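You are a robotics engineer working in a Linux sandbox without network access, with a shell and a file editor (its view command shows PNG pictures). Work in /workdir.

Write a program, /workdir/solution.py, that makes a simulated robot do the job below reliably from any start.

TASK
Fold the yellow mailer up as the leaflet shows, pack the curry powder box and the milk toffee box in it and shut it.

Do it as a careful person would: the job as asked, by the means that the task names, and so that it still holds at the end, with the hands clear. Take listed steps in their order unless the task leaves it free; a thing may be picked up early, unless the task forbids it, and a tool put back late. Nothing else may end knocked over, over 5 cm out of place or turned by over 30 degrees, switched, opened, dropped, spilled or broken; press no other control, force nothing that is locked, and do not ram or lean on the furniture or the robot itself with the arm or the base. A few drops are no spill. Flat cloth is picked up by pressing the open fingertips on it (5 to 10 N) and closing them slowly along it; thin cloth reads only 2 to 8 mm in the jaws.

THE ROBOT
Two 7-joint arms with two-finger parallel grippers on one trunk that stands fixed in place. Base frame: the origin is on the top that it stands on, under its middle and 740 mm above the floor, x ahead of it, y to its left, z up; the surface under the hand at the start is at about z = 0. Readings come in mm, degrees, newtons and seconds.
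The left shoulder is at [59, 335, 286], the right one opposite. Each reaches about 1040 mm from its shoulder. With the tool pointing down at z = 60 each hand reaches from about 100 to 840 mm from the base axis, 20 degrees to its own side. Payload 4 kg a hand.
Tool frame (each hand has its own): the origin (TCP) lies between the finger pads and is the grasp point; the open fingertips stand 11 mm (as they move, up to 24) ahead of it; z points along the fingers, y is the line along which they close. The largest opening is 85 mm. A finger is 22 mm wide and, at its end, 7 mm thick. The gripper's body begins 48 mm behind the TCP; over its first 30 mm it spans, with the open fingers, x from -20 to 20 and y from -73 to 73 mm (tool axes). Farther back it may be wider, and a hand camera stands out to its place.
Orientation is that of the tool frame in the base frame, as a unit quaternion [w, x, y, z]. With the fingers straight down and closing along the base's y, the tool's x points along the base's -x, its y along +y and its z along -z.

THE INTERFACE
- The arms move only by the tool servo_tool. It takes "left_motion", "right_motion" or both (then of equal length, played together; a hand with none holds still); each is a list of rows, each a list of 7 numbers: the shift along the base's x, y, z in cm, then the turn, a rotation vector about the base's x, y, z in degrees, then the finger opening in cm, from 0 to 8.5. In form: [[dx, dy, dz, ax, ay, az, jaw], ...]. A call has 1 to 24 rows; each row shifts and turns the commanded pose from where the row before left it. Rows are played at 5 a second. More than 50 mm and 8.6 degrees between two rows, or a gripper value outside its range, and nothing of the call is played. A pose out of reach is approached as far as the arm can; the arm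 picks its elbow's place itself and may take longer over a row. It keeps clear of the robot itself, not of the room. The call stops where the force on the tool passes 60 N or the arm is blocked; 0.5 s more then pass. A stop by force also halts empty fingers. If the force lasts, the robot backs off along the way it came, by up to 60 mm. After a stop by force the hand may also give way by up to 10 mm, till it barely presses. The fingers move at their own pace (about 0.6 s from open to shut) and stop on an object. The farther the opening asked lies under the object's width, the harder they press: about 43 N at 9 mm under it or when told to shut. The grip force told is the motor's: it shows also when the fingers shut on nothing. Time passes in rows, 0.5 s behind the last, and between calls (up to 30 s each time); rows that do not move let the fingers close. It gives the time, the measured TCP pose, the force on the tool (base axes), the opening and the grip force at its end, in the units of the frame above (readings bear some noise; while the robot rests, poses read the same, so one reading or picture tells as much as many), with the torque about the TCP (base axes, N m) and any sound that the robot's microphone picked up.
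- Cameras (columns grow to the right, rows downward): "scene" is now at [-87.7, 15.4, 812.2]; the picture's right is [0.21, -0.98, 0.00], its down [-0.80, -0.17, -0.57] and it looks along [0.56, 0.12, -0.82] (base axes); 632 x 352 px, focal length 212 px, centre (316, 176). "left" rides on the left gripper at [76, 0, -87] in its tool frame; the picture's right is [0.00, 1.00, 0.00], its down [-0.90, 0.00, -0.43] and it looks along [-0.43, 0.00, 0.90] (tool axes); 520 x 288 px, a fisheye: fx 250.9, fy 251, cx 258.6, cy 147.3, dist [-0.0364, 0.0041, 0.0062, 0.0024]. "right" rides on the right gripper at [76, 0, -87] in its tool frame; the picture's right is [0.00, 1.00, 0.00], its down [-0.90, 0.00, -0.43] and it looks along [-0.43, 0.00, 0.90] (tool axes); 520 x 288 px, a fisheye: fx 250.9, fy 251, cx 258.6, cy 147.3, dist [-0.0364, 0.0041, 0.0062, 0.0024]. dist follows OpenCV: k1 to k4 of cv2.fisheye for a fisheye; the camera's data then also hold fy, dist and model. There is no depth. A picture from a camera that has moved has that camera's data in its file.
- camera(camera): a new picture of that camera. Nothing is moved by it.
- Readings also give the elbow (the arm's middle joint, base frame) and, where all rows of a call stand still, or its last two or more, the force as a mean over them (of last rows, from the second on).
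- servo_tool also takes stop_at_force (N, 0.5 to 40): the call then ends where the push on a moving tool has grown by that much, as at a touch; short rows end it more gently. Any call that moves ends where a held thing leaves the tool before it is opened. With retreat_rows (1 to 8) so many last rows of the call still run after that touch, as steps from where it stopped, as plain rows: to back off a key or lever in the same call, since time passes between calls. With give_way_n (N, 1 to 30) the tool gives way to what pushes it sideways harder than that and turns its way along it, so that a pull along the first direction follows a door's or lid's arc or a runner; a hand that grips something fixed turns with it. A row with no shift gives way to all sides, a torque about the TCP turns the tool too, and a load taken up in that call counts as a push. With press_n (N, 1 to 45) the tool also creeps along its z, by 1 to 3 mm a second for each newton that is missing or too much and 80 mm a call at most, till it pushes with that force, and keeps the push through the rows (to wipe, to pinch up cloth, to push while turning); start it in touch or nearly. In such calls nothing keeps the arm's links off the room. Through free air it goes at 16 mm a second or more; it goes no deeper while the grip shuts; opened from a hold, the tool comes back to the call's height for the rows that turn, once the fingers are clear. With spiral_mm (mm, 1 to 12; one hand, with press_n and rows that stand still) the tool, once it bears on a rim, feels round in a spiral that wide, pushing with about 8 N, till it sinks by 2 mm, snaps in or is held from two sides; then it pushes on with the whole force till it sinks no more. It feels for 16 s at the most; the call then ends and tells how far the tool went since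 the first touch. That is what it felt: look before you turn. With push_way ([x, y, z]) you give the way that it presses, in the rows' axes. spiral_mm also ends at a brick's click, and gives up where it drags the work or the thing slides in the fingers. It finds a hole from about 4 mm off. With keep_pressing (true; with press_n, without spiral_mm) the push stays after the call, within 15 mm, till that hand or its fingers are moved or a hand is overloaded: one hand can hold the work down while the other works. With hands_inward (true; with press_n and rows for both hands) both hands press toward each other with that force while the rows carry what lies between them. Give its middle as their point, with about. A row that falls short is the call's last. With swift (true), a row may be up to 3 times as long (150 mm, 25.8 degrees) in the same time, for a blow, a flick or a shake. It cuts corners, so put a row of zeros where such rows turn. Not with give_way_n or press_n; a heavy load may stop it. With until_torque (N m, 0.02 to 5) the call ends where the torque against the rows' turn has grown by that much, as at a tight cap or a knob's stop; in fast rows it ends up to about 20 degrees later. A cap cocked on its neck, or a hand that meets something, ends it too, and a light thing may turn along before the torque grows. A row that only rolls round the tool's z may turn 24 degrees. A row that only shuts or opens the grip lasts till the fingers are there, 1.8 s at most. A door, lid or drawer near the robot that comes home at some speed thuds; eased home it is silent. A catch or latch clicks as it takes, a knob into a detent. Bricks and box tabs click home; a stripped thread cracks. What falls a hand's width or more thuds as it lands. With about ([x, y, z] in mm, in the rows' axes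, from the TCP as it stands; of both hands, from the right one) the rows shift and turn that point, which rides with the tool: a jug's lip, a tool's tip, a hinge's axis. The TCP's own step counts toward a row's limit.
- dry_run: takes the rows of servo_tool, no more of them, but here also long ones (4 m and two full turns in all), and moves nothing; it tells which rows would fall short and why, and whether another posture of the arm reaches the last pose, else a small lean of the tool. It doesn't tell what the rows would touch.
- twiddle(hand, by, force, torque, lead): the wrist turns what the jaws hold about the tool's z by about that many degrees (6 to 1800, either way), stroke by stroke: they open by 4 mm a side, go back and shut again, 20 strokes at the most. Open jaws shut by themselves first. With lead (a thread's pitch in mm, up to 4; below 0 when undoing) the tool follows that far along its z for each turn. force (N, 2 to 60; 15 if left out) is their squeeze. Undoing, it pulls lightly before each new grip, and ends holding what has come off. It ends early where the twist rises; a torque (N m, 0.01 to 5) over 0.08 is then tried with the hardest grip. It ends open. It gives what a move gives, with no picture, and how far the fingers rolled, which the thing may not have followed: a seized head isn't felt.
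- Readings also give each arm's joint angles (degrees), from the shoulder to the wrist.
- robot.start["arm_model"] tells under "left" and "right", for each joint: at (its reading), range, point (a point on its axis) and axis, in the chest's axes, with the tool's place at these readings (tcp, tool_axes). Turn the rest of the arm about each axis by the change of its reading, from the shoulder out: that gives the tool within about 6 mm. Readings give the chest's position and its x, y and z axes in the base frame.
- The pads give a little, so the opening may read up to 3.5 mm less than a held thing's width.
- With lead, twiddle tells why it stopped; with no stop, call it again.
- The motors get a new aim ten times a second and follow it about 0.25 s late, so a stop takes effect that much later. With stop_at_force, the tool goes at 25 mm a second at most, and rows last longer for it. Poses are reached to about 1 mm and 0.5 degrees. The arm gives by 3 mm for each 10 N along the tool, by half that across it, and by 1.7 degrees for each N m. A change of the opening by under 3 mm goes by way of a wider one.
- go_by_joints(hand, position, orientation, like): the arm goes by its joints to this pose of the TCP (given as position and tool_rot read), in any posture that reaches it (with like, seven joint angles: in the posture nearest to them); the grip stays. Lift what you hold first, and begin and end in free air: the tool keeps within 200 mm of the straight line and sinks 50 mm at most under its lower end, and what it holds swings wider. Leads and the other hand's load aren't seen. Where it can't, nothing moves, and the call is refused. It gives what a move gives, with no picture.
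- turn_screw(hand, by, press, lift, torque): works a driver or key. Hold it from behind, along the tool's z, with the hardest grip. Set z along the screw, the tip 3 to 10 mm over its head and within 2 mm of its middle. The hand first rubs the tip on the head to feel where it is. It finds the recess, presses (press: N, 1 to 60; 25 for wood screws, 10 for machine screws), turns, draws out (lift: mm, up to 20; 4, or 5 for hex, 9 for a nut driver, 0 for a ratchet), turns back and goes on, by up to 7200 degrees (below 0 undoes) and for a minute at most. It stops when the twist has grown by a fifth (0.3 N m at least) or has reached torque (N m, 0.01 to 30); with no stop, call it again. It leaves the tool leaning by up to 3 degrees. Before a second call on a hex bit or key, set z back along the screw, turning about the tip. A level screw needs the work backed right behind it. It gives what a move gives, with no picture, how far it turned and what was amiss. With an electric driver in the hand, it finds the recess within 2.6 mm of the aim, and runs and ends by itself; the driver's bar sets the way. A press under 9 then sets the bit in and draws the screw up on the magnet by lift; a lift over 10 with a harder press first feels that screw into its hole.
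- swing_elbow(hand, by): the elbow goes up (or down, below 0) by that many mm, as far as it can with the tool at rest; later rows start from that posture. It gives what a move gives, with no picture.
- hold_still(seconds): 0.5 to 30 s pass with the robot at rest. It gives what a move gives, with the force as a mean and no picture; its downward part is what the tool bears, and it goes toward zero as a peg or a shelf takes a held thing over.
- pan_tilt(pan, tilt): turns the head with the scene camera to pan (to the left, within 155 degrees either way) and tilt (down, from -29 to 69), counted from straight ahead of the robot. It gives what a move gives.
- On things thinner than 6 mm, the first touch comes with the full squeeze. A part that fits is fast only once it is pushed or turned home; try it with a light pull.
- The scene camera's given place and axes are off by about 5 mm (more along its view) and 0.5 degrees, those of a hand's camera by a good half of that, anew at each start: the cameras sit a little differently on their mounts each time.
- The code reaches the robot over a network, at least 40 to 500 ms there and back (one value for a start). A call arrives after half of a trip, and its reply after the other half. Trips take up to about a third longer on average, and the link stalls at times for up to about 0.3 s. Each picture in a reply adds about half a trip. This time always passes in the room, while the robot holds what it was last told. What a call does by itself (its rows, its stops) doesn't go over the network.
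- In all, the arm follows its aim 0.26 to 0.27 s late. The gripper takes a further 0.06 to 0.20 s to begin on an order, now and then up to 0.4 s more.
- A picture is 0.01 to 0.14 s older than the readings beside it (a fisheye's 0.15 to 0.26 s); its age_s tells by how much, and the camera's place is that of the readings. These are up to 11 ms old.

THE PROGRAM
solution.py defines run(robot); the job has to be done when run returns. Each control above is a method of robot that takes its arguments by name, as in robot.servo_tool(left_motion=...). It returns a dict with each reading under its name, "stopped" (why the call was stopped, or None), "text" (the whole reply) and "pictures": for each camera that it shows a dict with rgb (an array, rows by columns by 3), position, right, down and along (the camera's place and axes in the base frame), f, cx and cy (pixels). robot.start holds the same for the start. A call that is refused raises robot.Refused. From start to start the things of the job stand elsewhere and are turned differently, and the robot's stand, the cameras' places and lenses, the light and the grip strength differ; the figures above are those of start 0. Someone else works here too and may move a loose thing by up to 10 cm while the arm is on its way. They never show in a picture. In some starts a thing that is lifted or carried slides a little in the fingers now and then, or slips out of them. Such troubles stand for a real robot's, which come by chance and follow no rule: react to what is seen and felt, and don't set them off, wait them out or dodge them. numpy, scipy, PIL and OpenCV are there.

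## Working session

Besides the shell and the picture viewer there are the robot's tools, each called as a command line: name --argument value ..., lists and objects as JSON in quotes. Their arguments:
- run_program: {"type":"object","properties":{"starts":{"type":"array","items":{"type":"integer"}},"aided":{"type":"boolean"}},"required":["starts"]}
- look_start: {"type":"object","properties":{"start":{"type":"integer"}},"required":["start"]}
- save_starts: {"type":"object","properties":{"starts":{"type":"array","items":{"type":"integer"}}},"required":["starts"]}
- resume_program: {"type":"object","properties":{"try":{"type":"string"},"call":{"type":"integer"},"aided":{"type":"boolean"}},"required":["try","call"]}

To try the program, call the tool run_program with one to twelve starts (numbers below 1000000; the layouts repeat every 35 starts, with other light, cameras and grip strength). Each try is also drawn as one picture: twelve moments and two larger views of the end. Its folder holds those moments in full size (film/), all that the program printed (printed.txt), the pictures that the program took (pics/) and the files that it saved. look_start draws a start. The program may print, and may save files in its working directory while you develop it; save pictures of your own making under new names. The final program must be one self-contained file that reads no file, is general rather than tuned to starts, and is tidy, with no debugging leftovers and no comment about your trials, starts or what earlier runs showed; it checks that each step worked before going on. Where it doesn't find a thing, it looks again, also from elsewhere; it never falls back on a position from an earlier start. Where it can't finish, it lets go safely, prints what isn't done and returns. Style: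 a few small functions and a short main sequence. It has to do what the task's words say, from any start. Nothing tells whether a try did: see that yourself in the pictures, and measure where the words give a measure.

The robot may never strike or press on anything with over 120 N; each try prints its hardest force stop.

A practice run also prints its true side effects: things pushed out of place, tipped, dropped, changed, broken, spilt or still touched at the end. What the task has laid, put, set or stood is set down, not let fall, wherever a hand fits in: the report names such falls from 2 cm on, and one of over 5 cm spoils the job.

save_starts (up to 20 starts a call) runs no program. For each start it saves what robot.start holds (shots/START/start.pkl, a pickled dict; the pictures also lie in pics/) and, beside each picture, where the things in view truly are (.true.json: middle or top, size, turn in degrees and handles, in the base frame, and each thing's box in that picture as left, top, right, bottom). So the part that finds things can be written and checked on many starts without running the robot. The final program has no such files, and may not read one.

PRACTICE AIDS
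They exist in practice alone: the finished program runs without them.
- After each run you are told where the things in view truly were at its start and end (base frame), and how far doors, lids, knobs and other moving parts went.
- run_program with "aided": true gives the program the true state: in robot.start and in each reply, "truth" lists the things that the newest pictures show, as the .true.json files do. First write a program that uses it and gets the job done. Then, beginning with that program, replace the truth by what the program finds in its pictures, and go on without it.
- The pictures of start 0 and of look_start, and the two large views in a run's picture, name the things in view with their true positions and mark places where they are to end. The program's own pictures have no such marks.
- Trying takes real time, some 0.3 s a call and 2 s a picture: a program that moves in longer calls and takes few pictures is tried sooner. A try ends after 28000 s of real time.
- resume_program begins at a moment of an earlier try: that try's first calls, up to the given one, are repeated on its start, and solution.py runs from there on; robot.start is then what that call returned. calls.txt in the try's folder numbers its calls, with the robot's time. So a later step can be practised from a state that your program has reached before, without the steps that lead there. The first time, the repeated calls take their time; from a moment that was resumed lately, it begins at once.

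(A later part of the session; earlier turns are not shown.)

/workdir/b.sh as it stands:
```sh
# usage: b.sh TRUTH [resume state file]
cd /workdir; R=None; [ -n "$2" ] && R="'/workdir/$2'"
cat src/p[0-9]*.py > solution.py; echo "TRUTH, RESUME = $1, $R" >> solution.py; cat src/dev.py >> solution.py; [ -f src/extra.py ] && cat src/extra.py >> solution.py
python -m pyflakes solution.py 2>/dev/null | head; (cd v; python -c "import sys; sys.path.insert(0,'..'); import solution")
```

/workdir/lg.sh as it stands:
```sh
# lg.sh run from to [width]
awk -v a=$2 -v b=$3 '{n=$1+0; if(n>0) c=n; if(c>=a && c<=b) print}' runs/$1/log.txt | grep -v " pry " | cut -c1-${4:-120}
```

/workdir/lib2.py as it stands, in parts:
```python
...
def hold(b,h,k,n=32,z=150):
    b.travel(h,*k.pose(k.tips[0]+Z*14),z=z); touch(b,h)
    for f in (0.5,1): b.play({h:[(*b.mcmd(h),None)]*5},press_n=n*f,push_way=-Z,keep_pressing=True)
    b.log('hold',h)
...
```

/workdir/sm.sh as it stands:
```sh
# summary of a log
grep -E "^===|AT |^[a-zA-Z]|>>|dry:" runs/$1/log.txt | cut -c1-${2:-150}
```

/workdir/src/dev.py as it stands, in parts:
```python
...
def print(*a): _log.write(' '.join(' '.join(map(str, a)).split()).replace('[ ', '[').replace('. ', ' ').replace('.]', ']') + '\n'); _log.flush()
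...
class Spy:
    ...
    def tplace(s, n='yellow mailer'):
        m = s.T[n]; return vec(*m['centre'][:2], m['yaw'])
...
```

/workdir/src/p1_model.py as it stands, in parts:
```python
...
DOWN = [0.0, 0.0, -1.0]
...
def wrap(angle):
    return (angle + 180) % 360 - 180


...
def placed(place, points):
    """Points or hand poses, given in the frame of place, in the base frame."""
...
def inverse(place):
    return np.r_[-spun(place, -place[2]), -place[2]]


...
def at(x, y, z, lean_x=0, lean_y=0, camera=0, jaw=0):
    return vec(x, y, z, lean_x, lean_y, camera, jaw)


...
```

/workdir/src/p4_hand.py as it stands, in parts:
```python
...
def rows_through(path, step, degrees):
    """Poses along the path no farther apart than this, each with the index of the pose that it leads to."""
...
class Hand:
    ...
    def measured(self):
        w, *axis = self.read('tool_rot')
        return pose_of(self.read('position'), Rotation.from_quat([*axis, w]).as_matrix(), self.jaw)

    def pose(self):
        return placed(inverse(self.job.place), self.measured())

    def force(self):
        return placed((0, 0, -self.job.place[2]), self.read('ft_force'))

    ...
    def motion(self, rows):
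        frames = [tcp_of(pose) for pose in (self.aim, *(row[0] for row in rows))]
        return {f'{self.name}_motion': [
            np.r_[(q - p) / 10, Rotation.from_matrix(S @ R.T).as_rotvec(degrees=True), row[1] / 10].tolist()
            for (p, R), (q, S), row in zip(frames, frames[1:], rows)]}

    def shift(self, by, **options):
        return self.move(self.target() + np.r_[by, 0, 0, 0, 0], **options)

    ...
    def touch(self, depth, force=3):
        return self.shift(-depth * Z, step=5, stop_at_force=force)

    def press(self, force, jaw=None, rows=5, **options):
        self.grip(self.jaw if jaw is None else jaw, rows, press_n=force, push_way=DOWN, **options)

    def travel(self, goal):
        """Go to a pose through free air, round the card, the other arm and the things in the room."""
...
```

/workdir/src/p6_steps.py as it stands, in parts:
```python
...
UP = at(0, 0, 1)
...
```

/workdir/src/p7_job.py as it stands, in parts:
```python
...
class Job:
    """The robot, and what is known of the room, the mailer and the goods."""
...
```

run_program --starts '[12,25,24,19]' --aided true

```text
start 12: the program ran to its end; ended at 2328 s after 1109 calls; force stops 0; side effects: none; picture: runs/077_start12/film.png
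truly, at the start (base frame, mm): yellow mailer middle [466.0, 427.0, 2.0], turned -174.0 degrees; curry powder box middle [843.0, 416.0, 9.0], turned 21.0 degrees; yellow mailer inside top [466.0, 423.0, 3.0], turned -174.0 degrees; milk toffee box middle [213.0, 219.0, 9.0], turned -95.0 degrees; leaflet middle [530.0, 46.0, 133.0], turned 180.0 degrees; yellow mailer front wall middle [457.0, 509.0, 2.0], turned to 0.0 degrees (shut 90.0, open 0.0); yellow mailer right front ear middle [350.0, 496.0, 2.0], turned to -0.0 degrees (shut 90.0, open 0.0); yellow mailer right outer wall middle [348.0, 414.0, 2.0], turned to -0.0 degrees (shut 90.0, open 0.0); yellow mailer right wall top middle [314.0, 411.0, 2.0], turned to -0.0 degrees (shut 90.0, open 0.0); yellow mailer back wall middle [475.0, 346.0, 2.0], turned to -0.0 degrees (shut 90.0, open 0.0); yellow mailer right back ear middle [368.0, 336.0, 2.0], turned to 0.0 degrees (shut 90.0, open 0.0); yellow mailer right inner wall middle [281.0, 407.0, 2.0], turned to -0.0 degrees (shut 90.0, open 0.0); yellow mailer left front ear middle [564.0, 519.0, 2.0], turned to -0.0 degrees (shut 90.0, open 0.0); yellow mailer left outer wall middle [584.0, 440.0, 2.0], turned to -0.0 degrees (shut 90.0, open 0.0); yellow mailer left back ear middle [581.0, 359.0, 2.0], turned to 0.0 degrees (shut 90.0, open 0.0); yellow mailer left wall top middle [618.0, 444.0, 2.0], turned to -0.0 degrees (shut 90.0, open 0.0)
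truly, at the end (base frame, mm): yellow mailer tuck flap middle [571.0, 204.0, 125.0], turned to 49.3 degrees (shut 90.0, open 0.0); yellow mailer lid middle [527.0, 251.0, 96.0], turned to 49.2 degrees (shut 90.0, open 0.0); yellow mailer left lid wing middle [481.0, 188.0, 79.0], turned to 90.7 degrees (shut 90.0, open 0.0); yellow mailer left wall top middle [475.0, 183.0, 63.0], turned to 87.8 degrees (shut 90.0, open 0.0); yellow mailer right wall top middle [600.0, 298.0, 63.0], turned to 86.6 degrees (shut 90.0, open 0.0); yellow mailer front wall middle [572.0, 203.0, 32.0], turned to 91.2 degrees (shut 90.0, open 0.0); yellow mailer right inner wall middle [597.0, 296.0, 33.0], turned to 92.8 degrees (shut 90.0, open 0.0); yellow mailer back wall middle [502.0, 279.0, 32.0], turned to 89.4 degrees (shut 90.0, open 0.0); yellow mailer left outer wall middle [472.0, 180.0, 32.0], turned to 89.5 degrees (shut 90.0, open 0.0); yellow mailer right outer wall middle [602.0, 301.0, 32.0], turned to 89.6 degrees (shut 90.0, open 0.0); leaflet middle [530.0, 45.0, 133.0], turned -180.0 degrees; wide pierced sleeve middle [195.0, -455.0, 38.0], turned 0.0 degrees; leaflet middle [530.0, -162.0, 133.0], turned 0.0 degrees
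truly, parts that move: yellow mailer front wall turns from 90 (shut) to 0 (open) degrees: 0 at the start, 0 to 161.2 on the way, 91.2 at the end; yellow mailer right front ear turns from 90 (shut) to 0 (open) degrees: -0 at the start, -78.5 to 143.8 on the way, 89.4 at the end; yellow mailer right outer wall turns from 90 (shut) to 0 (open) degrees: -0 at the start, -0 to 90.5 on the way, 89.6 at the end; yellow mailer right wall top turns from 90 (shut) to 0 (open) degrees: -0 at the start, -1.1 to 92.3 on the way, 86.6 at the end; yellow mailer back wall turns from 90 (shut) to 0 (open) degrees: -0 at the start, -0 to 149.7 on the way, 89.4 at the end; yellow mailer right back ear turns from 90 (shut) to 0 (open) degrees: 0 at the start, -32.2 to 170.7 on the way, 89.4 at the end; yellow mailer right inner wall turns from 90 (shut) to 0 (open) degrees: -0 at the start, -0 to 139.7 on the way, 92.8 at the end; yellow mailer left front ear turns from 90 (shut) to 0 (open) degrees: -0 at the start, -78.5 to 163.4 on the way, 89.4 at the end

start 25: the program ran to its end; ended at 764 s after 365 calls; force stops 0; side effects: none; picture: runs/077_start25/film.png
truly, at the start (base frame, mm): yellow mailer middle [536.0, 473.0, 2.0], turned 155.0 degrees; curry powder box middle [804.0, 441.0, 9.0], turned -89.0 degrees; yellow mailer inside top [535.0, 470.0, 3.0], turned 155.0 degrees; milk toffee box middle [228.0, 382.0, 9.0], turned 88.0 degrees; leaflet middle [530.0, 51.0, 133.0], turned 180.0 degrees; yellow mailer right back ear middle [405.0, 445.0, 2.0], turned to 0.0 degrees (shut 90.0, open 0.0); leaflet middle [530.0, -162.0, 133.0], turned 0.0 degrees; yellow mailer right lid wing middle [378.0, 368.0, 2.0], turned to 0.0 degrees (shut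 90.0, open 0.0); yellow mailer right outer wall middle [428.0, 523.0, 2.0], turned to -0.0 degrees (shut 90.0, open 0.0); yellow mailer back wall middle [502.0, 399.0, 2.0], turned to -0.0 degrees (shut 90.0, open 0.0); yellow mailer right wall top middle [398.0, 538.0, 2.0], turned to -0.0 degrees (shut 90.0, open 0.0); yellow mailer lid middle [468.0, 326.0, 2.0], turned to -0.0 degrees (shut 90.0, open 0.0); yellow mailer right inner wall middle [368.0, 551.0, 2.0], turned to -0.0 degrees (shut 90.0, open 0.0); yellow mailer right front ear middle [473.0, 592.0, 2.0], turned to -0.0 degrees (shut 90.0, open 0.0); yellow mailer tuck flap middle [436.0, 256.0, 2.0], turned to -0.0 degrees (shut 90.0, open 0.0); yellow mailer front wall middle [571.0, 547.0, 2.0], turned to 0.0 degrees (shut 90.0, open 0.0)
truly, at the end (base frame, mm): yellow mailer middle [452.0, 347.0, 2.0], turned 52.0 degrees; curry powder box middle [743.0, 240.0, 9.0], turned -162.0 degrees; yellow mailer inside top [449.0, 349.0, 3.0], turned 52.0 degrees; milk toffee box middle [140.0, 89.0, 9.0], turned 88.0 degrees; yellow mailer left back ear middle [350.0, 292.0, 32.0], turned to 22.0 degrees (shut 90.0, open 0.0); yellow mailer left lid wing middle [341.0, 309.0, 112.0], turned to -15.3 degrees (shut 90.0, open 0.0); yellow mailer lid middle [406.0, 383.0, 112.0], turned to 10.2 degrees (shut 90.0, open 0.0); yellow mailer right lid wing middle [476.0, 446.0, 111.0], turned to 46.6 degrees (shut 90.0, open 0.0); yellow mailer left outer wall middle [379.0, 253.0, 2.0], turned to 0.1 degrees (shut 90.0, open 0.0); yellow mailer left wall top middle [358.0, 226.0, 2.0], turned to 0.9 degrees (shut 90.0, open 0.0); yellow mailer front wall middle [497.0, 312.0, 31.0], turned to 80.5 degrees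 (shut 90.0, open 0.0); yellow mailer right front ear middle [532.0, 394.0, 34.0], turned to 85.2 degrees (shut 90.0, open 0.0); yellow mailer right back ear middle [479.0, 436.0, 34.0], turned to 85.5 degrees (shut 90.0, open 0.0); yellow mailer back wall middle [408.0, 381.0, 32.0], turned to 81.8 degrees (shut 90.0, open 0.0); yellow mailer left inner wall middle [338.0, 200.0, 2.0], turned to -0.0 degrees (shut 90.0, open 0.0); yellow mailer tuck flap middle [409.0, 381.0, 188.0], turned to 0.9 degrees (shut 90.0, open 0.0)
truly, parts that move: yellow mailer right back ear turns from 90 (shut) to 0 (open) degrees: 0 at the start, -29 to 167.7 on the way, 85.5 at the end; yellow mailer right lid wing turns from 90 (shut) to 0 (open) degrees: 0 at the start, 0 to 108.8 on the way, 46.6 at the end; yellow mailer right outer wall turns from 90 (shut) to 0 (open) degrees: -0 at the start, -0 to 0.4 on the way, 0.1 at the end; yellow mailer back wall turns from 90 (shut) to 0 (open) degrees: -0 at the start, -0 to 148.8 on the way, 81.8 at the end; yellow mailer right wall top turns from 90 (shut) to 0 (open) degrees: -0 at the start, -0 to -0 on the way, 0 at the end; yellow mailer lid turns from 90 (shut) to 0 (open) degrees: -0 at the start, -0 to 39.6 on the way, 10.2 at the end; yellow mailer right inner wall turns from 90 (shut) to 0 (open) degrees: -0 at the start, -0 to -0 on the way, -0 at the end; yellow mailer right front ear turns from 90 (shut) to 0 (open) degrees: -0 at the start, -77 to 165.6 on the way, 85.2 at the end

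start 24: the program ran to its end; ended at 1028 s after 436 calls; force stops 1, the hardest at 61 N; side effects: none; picture: runs/077_start24/film.png
truly, at the start (base frame, mm): yellow mailer middle [183.0, 21.0, 2.0], turned 95.0 degrees; curry powder box middle [-1.0, -167.0, 9.0], turned 172.0 degrees; yellow mailer inside top [179.0, 20.0, 3.0], turned 95.0 degrees; milk toffee box middle [161.0, 282.0, 9.0], turned -178.0 degrees; yellow mailer left front ear middle [274.0, -79.0, 2.0], turned to -0.0 degrees (shut 90.0, open 0.0); yellow mailer front wall middle [265.0, 28.0, 2.0], turned to 0.0 degrees (shut 90.0, open 0.0); yellow mailer left outer wall middle [194.0, -98.0, 2.0], turned to -0.0 degrees (shut 90.0, open 0.0); yellow mailer left wall top middle [198.0, -132.0, 2.0], turned to -0.0 degrees (shut 90.0, open 0.0); yellow mailer right front ear middle [253.0, 135.0, 2.0], turned to -0.0 degrees (shut 90.0, open 0.0); yellow mailer left inner wall middle [201.0, -164.0, 2.0], turned to -0.0 degrees (shut 90.0, open 0.0); yellow mailer right outer wall middle [172.0, 139.0, 2.0], turned to -0.0 degrees (shut 90.0, open 0.0); yellow mailer left back ear middle [113.0, -94.0, 2.0], turned to 0.0 degrees (shut 90.0, open 0.0); yellow mailer right inner wall middle [166.0, 206.0, 2.0], turned to -0.0 degrees (shut 90.0, open 0.0); yellow mailer back wall middle [101.0, 13.0, 2.0], turned to -0.0 degrees (shut 90.0, open 0.0); yellow mailer right wall top middle [169.0, 173.0, 2.0], turned to -0.0 degrees (shut 90.0, open 0.0)
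truly, at the end (base frame, mm): yellow mailer middle [233.0, 183.0, 2.0], turned 17.0 degrees; curry powder box middle [201.0, -329.0, 9.0], turned -165.0 degrees; yellow mailer inside top [232.0, 187.0, 3.0], turned 17.0 degrees; milk toffee box middle [255.0, 163.0, 12.0], turned -164.0 degrees; yellow mailer left front ear middle [161.0, 113.0, 38.0], turned to 77.9 degrees (shut 90.0, open 0.0); yellow mailer left lid wing middle [120.0, 214.0, 111.0], turned to 0.1 degrees (shut 90.0, open 0.0); yellow mailer lid middle [215.0, 243.0, 111.0], turned to 16.2 degrees (shut 90.0, open 0.0); yellow mailer right front ear middle [335.0, 165.0, 37.0], turned to 72.6 degrees (shut 90.0, open 0.0); yellow mailer right lid wing middle [310.0, 271.0, 111.0], turned to 0.8 degrees (shut 90.0, open 0.0); yellow mailer right back ear middle [304.0, 242.0, 35.0], turned to 90.0 degrees (shut 90.0, open 0.0); yellow mailer front wall middle [253.0, 120.0, 28.0], turned to 60.8 degrees (shut 90.0, open 0.0); yellow mailer back wall middle [216.0, 239.0, 31.0], turned to 77.3 degrees (shut 90.0, open 0.0); yellow mailer tuck flap middle [217.0, 238.0, 187.0], turned to 0.9 degrees (shut 90.0, open 0.0); yellow mailer left outer wall middle [120.0, 149.0, 2.0], turned to 0.8 degrees (shut 90.0, open 0.0); yellow mailer left back ear middle [113.0, 218.0, 28.0], turned to -28.4 degrees (shut 90.0, open 0.0); yellow mailer right outer wall middle [347.0, 218.0, 2.0], turned to 0.7 degrees (shut 90.0, open 0.0)
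truly, parts that move: yellow mailer left front ear turns from 90 (shut) to 0 (open) degrees: -0 at the start, -0.1 to 152.2 on the way, 77.9 at the end; yellow mailer front wall turns from 90 (shut) to 0 (open) degrees: 0 at the start, 0 to 125 on the way, 60.8 at the end; yellow mailer left outer wall turns from 90 (shut) to 0 (open) degrees: -0 at the start, -0 to 0.8 on the way, 0.8 at the end; yellow mailer left wall top turns from 90 (shut) to 0 (open) degrees: -0 at the start, -0 to 0.1 on the way, 0 at the end; yellow mailer right front ear turns from 90 (shut) to 0 (open) degrees: -0 at the start, -0.2 to 139 on the way, 72.6 at the end; yellow mailer left inner wall turns from 90 (shut) to 0 (open) degrees: -0 at the start, -0 to -0 on the way, 0 at the end; yellow mailer right outer wall turns from 90 (shut) to 0 (open) degrees: -0 at the start, -0.1 to 0.8 on the way, 0.7 at the end; yellow mailer left back ear turns from 90 (shut) to 0 (open) degrees: 0 at the start, -62.2 to 0.4 on the way, -28.4 at the end

start 19: the program ran to its end; ended at 1468 s after 708 calls; force stops 0; side effects: none; picture: runs/077_start19/film.png
truly, at the start (base frame, mm): yellow mailer middle [83.0, 163.0, 2.0], turned -78.0 degrees; curry powder box middle [285.0, 420.0, 9.0], turned -114.0 degrees; yellow mailer inside top [87.0, 163.0, 3.0], turned -78.0 degrees; milk toffee box middle [49.0, -218.0, 9.0], turned 113.0 degrees; leaflet middle [454.0, 130.0, 133.0], turned -90.0 degrees; yellow mailer right lid wing middle [263.0, 98.0, 2.0], turned to 0.0 degrees (shut 90.0, open 0.0); yellow mailer tuck flap middle [318.0, 211.0, 2.0], turned to -0.0 degrees (shut 90.0, open 0.0); yellow mailer right back ear middle [184.0, 74.0, 2.0], turned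 to 0.0 degrees (shut 90.0, open 0.0); yellow mailer lid middle [242.0, 195.0, 2.0], turned to -0.0 degrees (shut 90.0, open 0.0); leaflet middle [661.0, 130.0, 133.0], turned 90.0 degrees; yellow mailer left lid wing middle [222.0, 293.0, 2.0], turned to 0.0 degrees (shut 90.0, open 0.0); yellow mailer back wall middle [164.0, 179.0, 2.0], turned to -0.0 degrees (shut 90.0, open 0.0); yellow mailer right inner wall middle [121.0, -19.0, 2.0], turned to -0.0 degrees (shut 90.0, open 0.0); yellow mailer right wall top middle [114.0, 13.0, 2.0], turned to -0.0 degrees (shut 90.0, open 0.0); yellow mailer right outer wall middle [107.0, 46.0, 2.0], turned to -0.0 degrees (shut 90.0, open 0.0); yellow mailer left back ear middle [141.0, 284.0, 2.0], turned to 0.0 degrees (shut 90.0, open 0.0)
truly, at the end (base frame, mm): yellow mailer middle [182.0, 235.0, 2.0], turned 6.0 degrees; curry powder box middle [560.0, 511.0, 9.0], turned -114.0 degrees; yellow mailer inside top [181.0, 239.0, 3.0], turned 6.0 degrees; milk toffee box middle [49.0, -218.0, 9.0], turned 113.0 degrees; yellow mailer front wall middle [190.0, 154.0, 2.0], turned to 0.3 degrees (shut 90.0, open 0.0); yellow mailer right front ear middle [297.0, 166.0, 2.0], turned to 0.0 degrees (shut 90.0, open 0.0); yellow mailer left front ear middle [83.0, 144.0, 2.0], turned to 0.1 degrees (shut 90.0, open 0.0); yellow mailer back wall middle [173.0, 317.0, 2.0], turned to 0.0 degrees (shut 90.0, open 0.0); yellow mailer right outer wall middle [300.0, 248.0, 2.0], turned to 0.0 degrees (shut 90.0, open 0.0); yellow mailer left outer wall middle [63.0, 223.0, 2.0], turned to 0.1 degrees (shut 90.0, open 0.0); yellow mailer right wall top middle [334.0, 251.0, 2.0], turned to 0.3 degrees (shut 90.0, open 0.0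); yellow mailer left wall top middle [30.0, 219.0, 2.0], turned to -0.0 degrees (shut 90.0, open 0.0); yellow mailer right back ear middle [280.0, 327.0, 2.0], turned to 0.3 degrees (shut 90.0, open 0.0); yellow mailer left back ear middle [66.0, 304.0, 2.0], turned to 0.4 degrees (shut 90.0, open 0.0); yellow mailer right inner wall middle [366.0, 255.0, 2.0], turned to 0.4 degrees (shut 90.0, open 0.0); yellow mailer left inner wall middle [-3.0, 216.0, 2.0], turned to -0.0 degrees (shut 90.0, open 0.0)
truly, parts that move: yellow mailer right lid wing turns from 90 (shut) to 0 (open) degrees: 0 at the start, 0 to 0.5 on the way, 0.5 at the end; yellow mailer tuck flap turns from 90 (shut) to 0 (open) degrees: -0 at the start, -0 to -0 on the way, -0 at the end; yellow mailer right back ear turns from 90 (shut) to 0 (open) degrees: 0 at the start, 0 to 0.3 on the way, 0.3 at the end; yellow mailer lid turns from 90 (shut) to 0 (open) degrees: -0 at the start, -0.1 to 0.1 on the way, 0 at the end; yellow mailer left lid wing turns from 90 (shut) to 0 (open) degrees: 0 at the start, 0 to 0.5 on the way, 0.5 at the end; yellow mailer back wall turns from 90 (shut) to 0 (open) degrees: -0 at the start, -0 to 0.1 on the way, 0 at the end; yellow mailer right inner wall turns from 90 (shut) to 0 (open) degrees: -0 at the start, -0 to 0.4 on the way, 0.4 at the end; yellow mailer right wall top turns from 90 (shut) to 0 (open) degrees: -0 at the start, -0.1 to 0.4 on the way, 0.3 at the end
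```

```bash
cd /workdir; for r in 12 25 24 19; do echo "--- $r"; ./sm.sh 077_start$r 130 | grep -v "^===" | head -30; grep -c refused runs/077_start$r/log.txt; done
```

```text
--- 12
15 AT [466 427 -174] -1 left [20 30 0] [0 0 90] [-20 -20 180] t=22 cpu=18
112 AT [448 389 51] -1 left [-10 -10 -90] [0 0 90] [0 25 0] t=246 cpu=11
186 AT [451 393 51] -1 left [-30 0 180] [0 25 0] t=371 cpu=1
228 AT [461 392 47] ('front ear', 1) left [-30 0 135] [0 -25 270] t=464 cpu=11
267 AT [453 359 42] ('back ear', 1) left [-20 -20 270] [30 0 325] t=559 cpu=5
320 AT [374 380 72] ('front ear', -1) right [10 10 0] [-5 -25 -90] t=677 cpu=5
374 AT [354 359 72] ('back ear', -1) right [20 10 0] [-30 0 -145] t=786 cpu=3
415 AT [354 359 72] 1 left [-10 0 270] [0 0 0] [25 0 270] t=892 cpu=0
488 AT [355 364 87] 1 left [0 -3 270] [25 -6 270] [0 -20 270] [0 -3 270] t=1013 cpu=2
locking a side: the inner wall jammed
544 AT [292 379 102] 1 left [0 -3 270] [25 -6 270] [0 -20 270] [0 -3 270] t=1128 cpu=3
>> heard: click
607 AT [352 279 -153] -1 left [10 0 0] [0 0 180] [-25 0 -90] t=1267 cpu=8
672 AT [353 281 -153] -1 left [20 0 0] [-25 -6 -90] [0 -20 -90] t=1381 cpu=0
>> heard: click
738 AT [355 283 -152] left [0 0 270] [0 0 270] t=1512 cpu=0
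767 AT [351 282 -152] left [0 0 270] t=1563 cpu=0
806 AT [353 263 -137] -1 left [25 0 0] [7 19 150] t=1642 cpu=4
868 AT [373 263 -2] 1 left [-15 0 180] [-7 19 30] t=1790 cpu=5
918 AT [332 242 13] 1 left [-15 0 180] [15 7 -1] t=1902 cpu=8
974 AT [534 242 43] 1 left [-30 30 90] [0 53 0] [0 0 0] t=2025 cpu=9
1020 AT [535 242 43] 1 left [-20 30 90] [0 4 0] [0 0 0] t=2135 cpu=0
1065 AT [535 242 43] 1 left [-20 30 90] [0 1 0] [0 0 0] t=2232 cpu=0
END cpu 115
0
--- 25
29 AT [536 473 155] 1 left [0 40 135] [0 0 270] [20 -20 0] t=81 cpu=24
129 AT [479 375 50] -1 left [-10 -10 -90] [0 0 90] [0 25 0] t=280 cpu=10
204 AT [482 378 49] -1 left [-20 20 180] [0 25 0] t=404 cpu=10
246 AT [496 371 46] ('back ear', 1) left [-20 -20 270] [30 0 325] t=504 cpu=13
300 AT [438 338 47] ('front ear', 1) left [-20 0 135] [0 -25 270] t=634 cpu=8
339 AT [440 342 47] ('back ear', -1) right [20 0 0] [-30 0 -145] t=715 cpu=2
>> right hand out of reach, approached as far as the arm can: row 11 (row 11: joint 7 at its end (1 is at the shoulder); short by 
>> right hand out of reach, approached as far as the arm can: row 1 (row 1: joint 7 at its end (1 is at the shoulder); short by 7.
folding the ears: the right hand fell short: joint 7 at its end (1 is at the shoulder)
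>> right hand out of reach, approached as far as the arm can: row 1 (row 1: joint 7 at its end (1 is at the shoulder); short by 24
Not finished: the right hand fell short: joint 7 at its end (1 is at the shoulder)
>> right hand out of reach, approached as far as the arm can: row 1 (row 1: joint 7 at its end (1 is at the shoulder); short by 19
Traceback (most recent call last):
END cpu 77
0
--- 24
refused go_by_joints it found no way there; nothing moved
folding the front wall: the milk toffee box did not go down
96 AT [251 53 95] -1 left [10 20 0] [0 0 -90] [-20 -20 180] t=260 cpu=21
>> stopped in row 24 (left hand): the force on the tool passed its limit at 61 N (the readings are from after the stop); the comma
folding the front wall: the left arm was stopped in row 24 (left hand): the force on the tool passed its limit at 61 N (the readin
177 AT [218 210 -120] 1 left [10 -10 225] [0 0 90] [0 25 180] t=441 cpu=7
271 AT [237 214 -75] 1 left [30 0 0] [0 25 90] t=626 cpu=8
329 AT [231 175 16] ('front ear', 1) left [-20 -10 180] [0 -25 270] t=772 cpu=8
366 AT [233 179 15] ('back ear', 1) left [-20 -10 180] [30 0 325] t=859 cpu=0
410 AT [233 183 17] ('front ear', -1) right [20 0 0] [0 -25 -90] t=968 cpu=2
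Not finished: no free way for the right hand
Traceback (most recent call last):
END cpu 105
1
--- 19
folding the front wall: the mailer would not move to where there is room
folding the front wall: the mailer would not move to where there is room
>> right hand out of reach, approached as far as the arm can: row 7 (row 7: the arm would meet the robot's body; short by 1.0 mm a
folding the front wall: the mailer would not move to where there is room
END cpu 134
0
```

```bash
cd /workdir; ./lg.sh 077_start12 918 1066 130 | grep -v LOOK | grep -v " travel .*| *$"; echo; ./lg.sh 077_start12 488 535 130 | grep -v LOOK| head -24
```

```text
918 AT [332 242 13] 1 left [-15 0 180] [15 7 -1] t=1902 cpu=8
926 grip R[-46 -51 380] f[-1 -0 -0] j50.5 |
928 pinch_front R[-44 -52 41] f[-1 0 2] j2.9 |
936 grip L[16 68 238] f[-0 0 -1] j40.3 |
938 bend_tuck L[-0 76 185] f[0 -0 1] j2.8 |
939 bend_tuck L[1 63 178] f[-3 0 1] j2.8 | T=54 L=-5
940 grip L[2 62 178] f[-1 -0 0] j30.0 | T=43 L=-2
941 bend_tuck L[13 31 214] f[0 1 -1] j30.0 |
942 grip R[-45 -52 41] f[-0 -1 0] j26.8 |
943 let_go R[-45 -52 47] f[-1 0 0] j26.8 |
944 let_go R[-45 -53 84] f[1 1 0] j26.8 |
946 grip L[44 84 254] f[-0 -1 0] |
951 grip R[-48 -52 392] f[1 -1 -1] |
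=== 13 shutting the lid
963 grip L[-3 -50 133] f[-1 -0 -0] j50.5 |
965 pinch_front L[-1 -51 31] f[0 -1 -1] j2.9 |
966 slide L[221 -91 31] f[-1 1 1] j2.9 | m[196 -45 30 0]
967 grip L[221 -91 34] f[1 0 -0] j50.6 |
968 slide L[0 -53 84] f[-1 -1 -1] j50.6 | m[1 -1 0 0]
970 grip L[1 -51 144] f[-1 -0 0] |
974 AT [534 242 43] 1 left [-30 30 90] [0 53 0] [0 0 0] t=2025 cpu=9
981 grip R[-159 85 391] f[0 -0 -0] |
984 shut_lid R[1 63 14] f[2 2 -0] |
985 travel L[130 413 317][5 -2 36] | m[1 -2 -1 0]
991 travel L[-22 75 244][14 47 1] | i-=90
992 grip L[-24 69 238] f[-1 -0 0] j58.3 |
994 shut_lid L[-0 -18 102] f[0 -4 4] j52.7 | B=91 T=90 L=53 m[-1 3 0 0]
995 shut_lid L[0 -20 71] f[-2 -3 7] j61.3 | L=77 T=73
996 touch L[0 -21 71] f[-1 -2 4] j60.5 | T=68
997 grip L[0 -21 71] f[-1 -2 4] j60.5 |
998 shut_lid L[1 -21 91] f[-0 -0 0] j59.9 | L=68 T=58
999 travel L[0 -22 89][0 -2 -0] j59.8 | T=55
1000 grip L[1 -23 83] f[-0 0 0] | B=83 L=84 T=50 m[-0 1 1 0]
1001 travel L[0 -25 82][0 -0 -0] | B=86
1002 touch L[0 -26 81] f[-1 -2 3] | L=82
1003 grip L[0 -26 81] f[-1 -2 4] |
1004 shut_lid L[0 -25 111] f[-0 1 1] | L=63
1005 let_go R[-2 67 21] f[0 -1 -1] |
1006 let_go R[0 67 85] f[-0 1 -0] |
1007 travel L[125 187 227][0 -0 11] | L=49
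1008 grip L[125 186 240] f[-0 -0 1] |
1012 grip R[-35 -193 394] f[-0 -0 0] |
1020 AT [535 242 43] 1 left [-20 30 90] [0 4 0] [0 0 0] t=2135 cpu=0
1028 grip R[-76 45 315] f[-0 -0 0] |
1030 shut_lid R[-1 63 13] f[0 -0 0] |
1038 grip L[0 -28 176] f[-1 1 -0] j66.0 |
1040 shut_lid L[-0 -19 71] f[-1 1 7] j60.7 | L=82 T=68
1041 touch L[-0 -20 72] f[1 -3 4] j60.1 | T=66
1042 grip L[-0 -20 72] f[-1 -3 3] j60.1 |
1043 shut_lid L[-0 -19 90] f[-0 -1 2] j59.8 | L=73 T=59
1044 travel L[-0 -21 88][-0 -1 -0] j59.1 | T=56
1045 grip L[-0 -21 84] f[0 -0 1] | L=79 T=50
1046 travel L[-0 -24 80][0 -0 -0] | B=89
1047 touch L[0 -26 80] f[-1 1 4] |
1048 grip L[0 -26 80] f[0 -0 3] |
1049 shut_lid L[-1 -25 109] f[0 0 1] | L=60
1050 let_go R[-1 65 19] f[-0 0 1] |
1051 let_go R[-2 65 86] f[-1 1 1] |
1052 travel L[128 184 227][0 0 10] | L=49
1053 grip L[128 183 240] f[-1 -0 -0] |
1057 grip R[-77 -198 381] f[0 1 0] |
1065 AT [535 242 43] 1 left [-20 30 90] [0 1 0] [0 0 0] t=2232 cpu=0

488 AT [355 364 87] 1 left [0 -3 270] [25 -6 270] [0 -20 270] [0 -3 270] t=1013 cpu=2
495 grip R[-266 -145 370] f[1 -0 -0] j36.3 |
497 stand_wall R[-85 15 19] f[-1 0 3] j2.7 |
498 stand_wall R[-84 11 8] f[-0 -2 9] j3.3 | B=83 L=8
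499 grip R[-84 10 5] f[-4 -1 16] j3.3 | be-=91 B=87 L=0
505 travel L[94 -43 162][15 -14 -30] | L=-2
507 grip L[157 -30 109] f[-0 0 1] j55.3 |
509 roll_side L[172 -2 66] f[0 -1 0] j55.3 |
510 roll_side L[82 -4 57] f[2 2 7] j31.0 | i+=20 o+=85 fe+=89 B=89
locking a side: the inner wall jammed
511 grip L[83 -5 60] f[1 -0 0] j54.8 | i+=24 t+=4 o+=78
512 let_go L[81 -5 63] f[1 -1 -0] j54.8 | i+=22 o+=73
513 let_go L[81 -6 84] f[1 0 -0] j54.8 | i+=19
514 grip R[-84 10 1] f[-2 1 13] j29.4 | be-=88 B=85
515 let_go R[-85 10 1] f[0 0 6] j28.3 |
516 let_go R[-87 11 82] f[-0 -0 -1] j26.2 | o+=68 fe+=86 L=1 m[-7 1 -1 0]
517 travel L[184 29 175][8 -2 -65] j54.8 | F=86 m[-7 3 0 0]
518 grip L[185 29 184] f[0 0 1] |
521 travel R[-267 -148 368][-2 -1 -101] j26.2 | t+=1
522 grip R[-268 -148 380] f[0 -0 0] |
523 travel R[-726 -261 404][-2 0 -126] | o+=42
526 travel L[245 90 290][3 -3 -38] | fe+=80
533 grip L[3 -54 110] f[0 0 0] j50.3 |
535 pinch_front L[-0 -52 32] f[0 -0 -0] j3.0 | F=90 fe+=85 B=83 o+=39
```

```bash
cd /workdir; ./lg.sh 077_start12 425 510 150 | grep -v " travel .*| *$" | grep -v "grip .*| *$"; echo; ./lg.sh 077_start12 544 575 150 | grep -E "LOOK|roll|stand"; echo; ./lg.sh 077_start25 339 365 150 | grep -v " travel .*| *$"
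```

```text
427 LOOK [355 363 72] F=90 B=65 L=11 fe+=74 be+=87 fe-=83 be-=88
432 touch L[233 -25 0] f[0 0 0] |
454 raise_side L[166 -5 35] f[0 1 -0] j50.7 | i+=29 t+=7 o+=7 m[2 -0 0 0]
455 grip L[164 -5 32] f[-3 -0 0] j2.7 | i+=41 t+=12 o+=12
456 raise_side L[108 -5 84] f[0 -1 -2] j2.7 | i+=17 t+=1 F=82 o+=75 fe+=86
457 grip L[108 -5 85] f[0 1 -1] j30.0 | o+=67
458 raise_side L[107 -4 127] f[-0 -0 -0] j30.0 | fe+=75 o+=39
459 let_go R[-32 -9 3] f[-3 -0 22] |
460 let_go R[-38 -8 66] f[0 -0 -1] | B=66 m[0 0 0 0]
474 LOOK [355 363 72] F=82 B=66 L=11 fe+=75 be+=87 o+=42 i+=19 fe-=83 be-=88
=== 6 locking a side
479 pinch_front L[-1 -51 30] f[-1 0 0] j2.7 | F=89 fe+=81 o+=25
480 slide L[14 -50 31] f[-0 -0 1] j2.7 | m[1 0 15 1]
482 slide L[2 -52 83] f[-0 0 -0] j50.3 | m[1 0 0 0]
488 LOOK [355 364 87] F=89 B=68 L=11 fe+=81 be+=87 o+=27 i+=19 fe-=83 be-=88
488 AT [355 364 87] 1 left [0 -3 270] [25 -6 270] [0 -20 270] [0 -3 270] t=1013 cpu=2
497 stand_wall R[-85 15 19] f[-1 0 3] j2.7 |
498 stand_wall R[-84 11 8] f[-0 -2 9] j3.3 | B=83 L=8
499 grip R[-84 10 5] f[-4 -1 16] j3.3 | be-=91 B=87 L=0
504 LOOK [355 365 87] F=89 B=88 fe+=81 be+=87 o+=27 i+=19 fe-=83 be-=90
505 travel L[94 -43 162][15 -14 -30] | L=-2
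509 roll_side L[172 -2 66] f[0 -1 0] j55.3 |
510 roll_side L[82 -4 57] f[2 2 7] j31.0 | i+=20 o+=85 fe+=89 B=89
locking a side: the inner wall jammed

544 LOOK [292 379 102] F=90 B=82 fe+=85 be+=87 o+=51 i+=19 fe-=83 be-=88
553 stand_wall R[-85 13 9] f[0 1 2] j2.8 |
554 stand_wall R[-84 13 8] f[-1 1 7] j2.8 |
560 LOOK [292 380 102] F=90 B=89 L=-8 fe+=85 be+=87 o+=51 i+=19 fe-=83 be-=90
565 roll_side L[173 -3 68] f[1 0 -0] j55.2 | o+=54
566 roll_side L[81 -3 34] f[-3 0 0] j29.5 | t+=10 i+=140 o+=90 fe+=90 be+=90
567 roll_side L[83 26 29] f[-6 0 1] j17.2 | i+=130 t+=37 m[2 -0 0 0]
574 roll_side L[86 25 12] f[2 -0 10] j11.3 |

339 LOOK [440 342 47] F=80 B=68 L=12 fe+=85 be+=86 w+=58 fe-=-42 be-=-11 w-=-15
339 AT [440 342 47] ('back ear', -1) right [20 0 0] [-30 0 -145] t=715 cpu=2
342 grip L[21 -19 90] f[0 0 0] |
344 touch L[35 -8 7] f[-1 -0 1] |
345 grip L[35 -8 6] f[-3 3 15] |
346 grip L[35 -8 6] f[-6 5 31] |
352 LOOK [440 342 47] F=80 B=68 L=12 fe+=85 be+=86 w+=58 fe-=-41 be-=-11 w-=-15
356 grip R[-276 -19 166] f[0 0 0] |
358 fold_ear R[-114 48 26] f[-0 0 1] | be-=46 B=83 w+=47
>> right hand out of reach, approached as far as the arm can: row 11 (row 11: joint 7 at its end (1 is at the shoulder); short by 5.0 mm and 5.0 degre
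359 fold_ear R[-114 48 26] f[-2 0 1] |
>> right hand out of reach, approached as far as the arm can: row 1 (row 1: joint 7 at its end (1 is at the shoulder); short by 7.0 mm and 5.0 degrees
folding the ears: the right hand fell short: joint 7 at its end (1 is at the shoulder)
360 let_go L[36 -9 6] f[-2 2 17] |
361 let_go L[33 -8 76] f[-0 1 -0] | be-=23 m[12 -5 5 0]
362 let_go R[-114 47 30] f[0 -0 -0] |
363 let_go R[-114 48 34] f[1 0 0] |
>> right hand out of reach, approached as far as the arm can: row 1 (row 1: joint 7 at its end (1 is at the shoulder); short by 24.0 mm and 0.0 degree
Not finished: the right hand fell short: joint 7 at its end (1 is at the shoulder)
364 let_go R[-115 48 40] f[0 -0 -0] |
365 let_go R[-115 47 44] f[-0 -1 -0] |
>> right hand out of reach, approached as far as the arm can: row 1 (row 1: joint 7 at its end (1 is at the shoulder); short by 19.0 mm and 0.0 degree
Traceback (most recent call last):
  File "solution.py", line 1487, in run
    try: _run(Spy(robot))
         ~~~~^^^^^^^^^^^^
  File "solution.py", line 1384, in run
    job.let_go()
    ~~~~~~~~~~^^
  File "solution.py", line 1324, in let_go
    hand.shift(max(20, 85 - hand.pose()[2]) * Z)
    ~~~~~~~~~~^^^^^^^^^^^^^^^^^^^^^^^^^^^^^^^^^^
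  File "solution.py", line 514, in shift
    return self.move(self.target() + np.r_[by, 0, 0, 0, 0], **options)
           ~~~~~~~~~^^^^^^^^^^^^^^^^^^^^^^^^^^^^^^^^^^^^^^^^^^^^^^^^^^
  File "solution.py", line 495, in move
    raise Trouble(f'the {self.name} hand fell short: {short[2]}')
<run_path>.Trouble: the right hand fell short: joint 7 at its end (1 is at the shoulder)
END cpu 77
```

```bash
cd /workdir; ./lg.sh 077_start24 10 100 130 | grep -v " travel .*| *$" | grep -v "grip .*| *$" | head -40;  ./lg.sh 077_start24 410 440 130 | grep -v " travel .*| *$" | head -20; echo; grep -E "LOOK|drag" runs/077_start19/log.txt | head -34 | cut -c1-100
```

```text
11 true_survey |
=== 1 folding the front wall
15 travel L[587 -186 302][3 2 -34] | m[0 0 0 0]
22 pick_up L[-176 199 19] f[-2 0 9] |
24 pick_up L[-172 201 34] f[-0 -0 0] j43.8 |
25 pick_up L[-171 201 22] f[-1 -0 0] j42.4 |
27 pick_up L[-173 196 73] f[1 -1 -0] |
36 pick_up L[-184 214 14] f[0 -0 -0] |
38 pick_up L[-183 218 36] f[0 -0 -2] j53.2 |
42 touch L[-350 13 7] f[1 0 1] j53.2 |
44 set_down L[-350 10 44] f[0 0 -0] j66.4 |
55 pick_up R[261 -2 13] f[1 -0 0] |
57 pick_up R[263 -1 34] f[0 -0 0] j47.9 |
refused go_by_joints it found no way there; nothing moved
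68 touch R[-282 459 14] f[-1 -0 0] j47.9 |
folding the front wall: the milk toffee box did not go down
69 let_go R[-283 459 21] f[0 -0 -1] j47.9 |
70 let_go R[-283 458 86] f[0 1 -1] j47.9 |
82 LOOK [183 21 95]
87 touch L[-6 31 3] f[-0 1 1] j70.4 |
89 drag L[19 -71 1] f[-0 4 9] j72.8 | m[26 -71 0 0]
90 slide L[4 -12 17] f[-1 1 1] j69.6 | m[11 -9 0 0]
96 LOOK [251 53 95]
96 AT [251 53 95] -1 left [10 20 0] [0 0 -90] [-20 -20 180] t=260 cpu=21
410 LOOK [233 183 17] F=53 B=77 L=16 fe+=73 be+=90 be-=-28
410 AT [233 183 17] ('front ear', -1) right [20 0 0] [0 -25 -90] t=968 cpu=2
413 grip L[16 -25 88] f[-1 0 -0] |
415 touch L[33 -11 24] f[1 -0 4] |
416 grip L[33 -11 24] f[-1 0 14] |
417 grip L[33 -11 23] f[-2 1 30] |
419 grip R[-291 -563 392] f[-0 0 -0] |
425 LOOK [233 183 17] F=53 B=77 L=16 fe+=73 be+=90 be-=-28
428 grip R[-39 -122 173] f[0 0 -0] |
431 fold_ear R[-60 -35 27] f[-1 -0 0] | fe-=152 F=61
432 fold_ear R[-60 -15 27] f[-0 0 0] | fe-=133
433 fold_ear R[-70 -16 82] f[0 -1 -0] | fe-=78
434 let_go L[33 -10 24] f[1 3 11] |
435 let_go L[34 -11 82] f[-0 -0 0] |
Not finished: no free way for the right hand
Traceback (most recent call last):
  File "solution.py", line 1487, in run
    try: _run(Spy(robot))
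         ~~~~^^^^^^^^^^^^
  File "solution.py", line 1386, in run

44 drag R[-32 58 2] f[-3 -2 12] j71.5 | m[-6 19 4 0]
52 LOOK [99 173 -74]
59 drag R[-20 39 3] f[-3 1 12] j71.8 | m[-0 6 2 0]
67 LOOK [105 175 -72]
74 drag R[-19 31 3] f[-4 2 11] j71.7 | m[0 4 4 0]
82 LOOK [109 175 -68]
89 drag R[-19 23 3] f[-5 -1 12] j71.9 | m[1 5 3 0]
96 LOOK [114 176 -65]
103 drag R[-20 17 3] f[-5 0 13] j71.7 | m[3 5 4 0]
110 LOOK [120 176 -61]
117 drag R[-37 2 3] f[0 1 1] j70.5 | m[-7 5 2 0]
118 drag R[-20 13 3] f[-4 1 13] j71.9 | m[3 6 5 0]
125 LOOK [127 175 -56]
132 drag R[-28 4 2] f[-6 2 12] j71.5 | m[-0 1 4 0]
139 LOOK [128 176 -52]
145 drag R[-28 3 2] f[-4 2 14] j71.5 | m[-2 1 4 0]
152 LOOK [128 177 -48]
158 drag R[-30 7 3] f[1 -1 2] j70.3 | m[-6 5 1 0]
159 drag R[-24 7 3] f[-3 1 13] j72.0 | m[-4 2 2 0]
166 LOOK [127 180 -46]
172 drag R[-21 4 3] f[-3 2 13] j71.8 | m[1 -1 4 0]
179 LOOK [127 177 -42]
185 drag R[-24 10 2] f[-3 3 12] j71.3 | m[-9 -4 5 0]
192 LOOK [117 180 -37]
199 drag R[10 27 2] f[-2 -0 12] j71.9 | m[7 0 1 0]
206 LOOK [123 176 -36]
213 drag R[1 26 2] f[-4 -2 13] j71.9 | m[4 2 1 0]
220 LOOK [127 175 -35]
227 drag R[-3 5 3] f[1 -0 6] j70.3 |
228 drag R[-4 25 3] f[-4 -1 13] j72.0 | m[3 1 1 0]
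235 LOOK [130 174 -34]
242 drag R[-3 5 3] f[1 -0 2] j70.4 |
243 drag R[-7 24 2] f[-4 0 13] j71.8 |
250 LOOK [131 173 -34]
```

View /workdir/runs/077_start24/film.png

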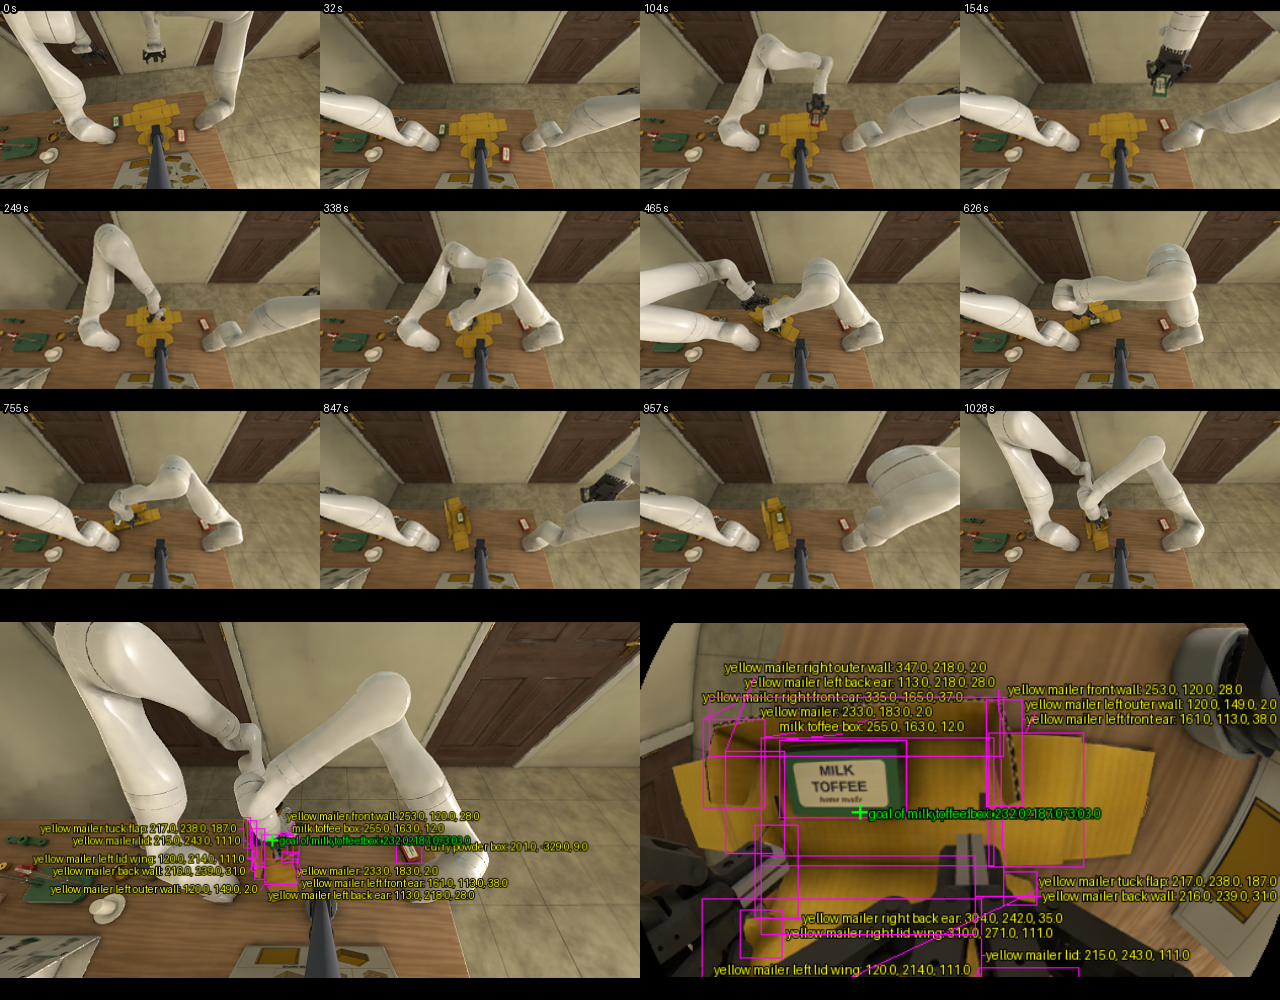

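```bash
cd /workdir; cat > src/extra.py <<'E'
def run(robot):
    spy = Spy(robot); job = Job(spy); job.survey(); H = job.hands['left']
    def true():
        spy.camera(camera='scene'); job.place = spy.tplace(); return job.place
    def trial(tag, hold, d, force, step, deg):
        p0 = true(); H.travel(hold + 14 * UP); H.touch(30); H.press(force, rows=3)
        a = hold.copy(); a[2] = H.pose()[2]; b = a + at(d[0], d[1], 0, camera=d[2])
        path = placed(job.place, np.array([a, b])); H.aim = path[0]
        job.reading = spy.servo_tool(**H.motion(rows_through(path, step, deg)[:24]), press_n=force, push_way=DOWN); H.aim = H.measured(); f = H.force()
        H.shift(6 * Z); H.shift(60 * Z); p1 = true(); e = placed(inverse(p0), placed(p1, hold[:3])) - hold[:3]
        print('TRIAL', tag, d, force, step, deg, '-> spot moved', e[:2], 'turned', wrap(p1[2] - p0[2]), 'f', f)
    base = at(0, 10, 3, camera=180, jaw=70)
    trial('base', base, (-40, 0, 0), 12, 10, 8); trial('base', base, (40, 0, 0), 12, 40, 8); trial('base', base, (-40, 0, 0), 12, 3, 8)
    trial('base', base, (40, 0, 0), 25, 10, 8); trial('base', base, (-40, 0, 0), 5, 10, 8)
    trial('base85', at(0, 0, 3, camera=90, jaw=85), (0, 0, 24), 12, 10, 8)
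    trial('base85', at(0, 0, 3, camera=90, jaw=85), (0, 0, -24), 12, 10, 23)
    for x in (185, 153):
        inner = at(x, 0, 3, camera=180, jaw=76)
        trial(f'x{x}', inner, (0, 0, 16), 12, 10, 8); trial(f'x{x}', inner, (0, 0, -16), 12, 10, 17); trial(f'x{x}', inner, (0, 30, 10), 20, 10, 8); trial(f'x{x}', inner, (0, -30, -10), 20, 30, 8)
E
./b.sh True
```

```text
(no output)
```

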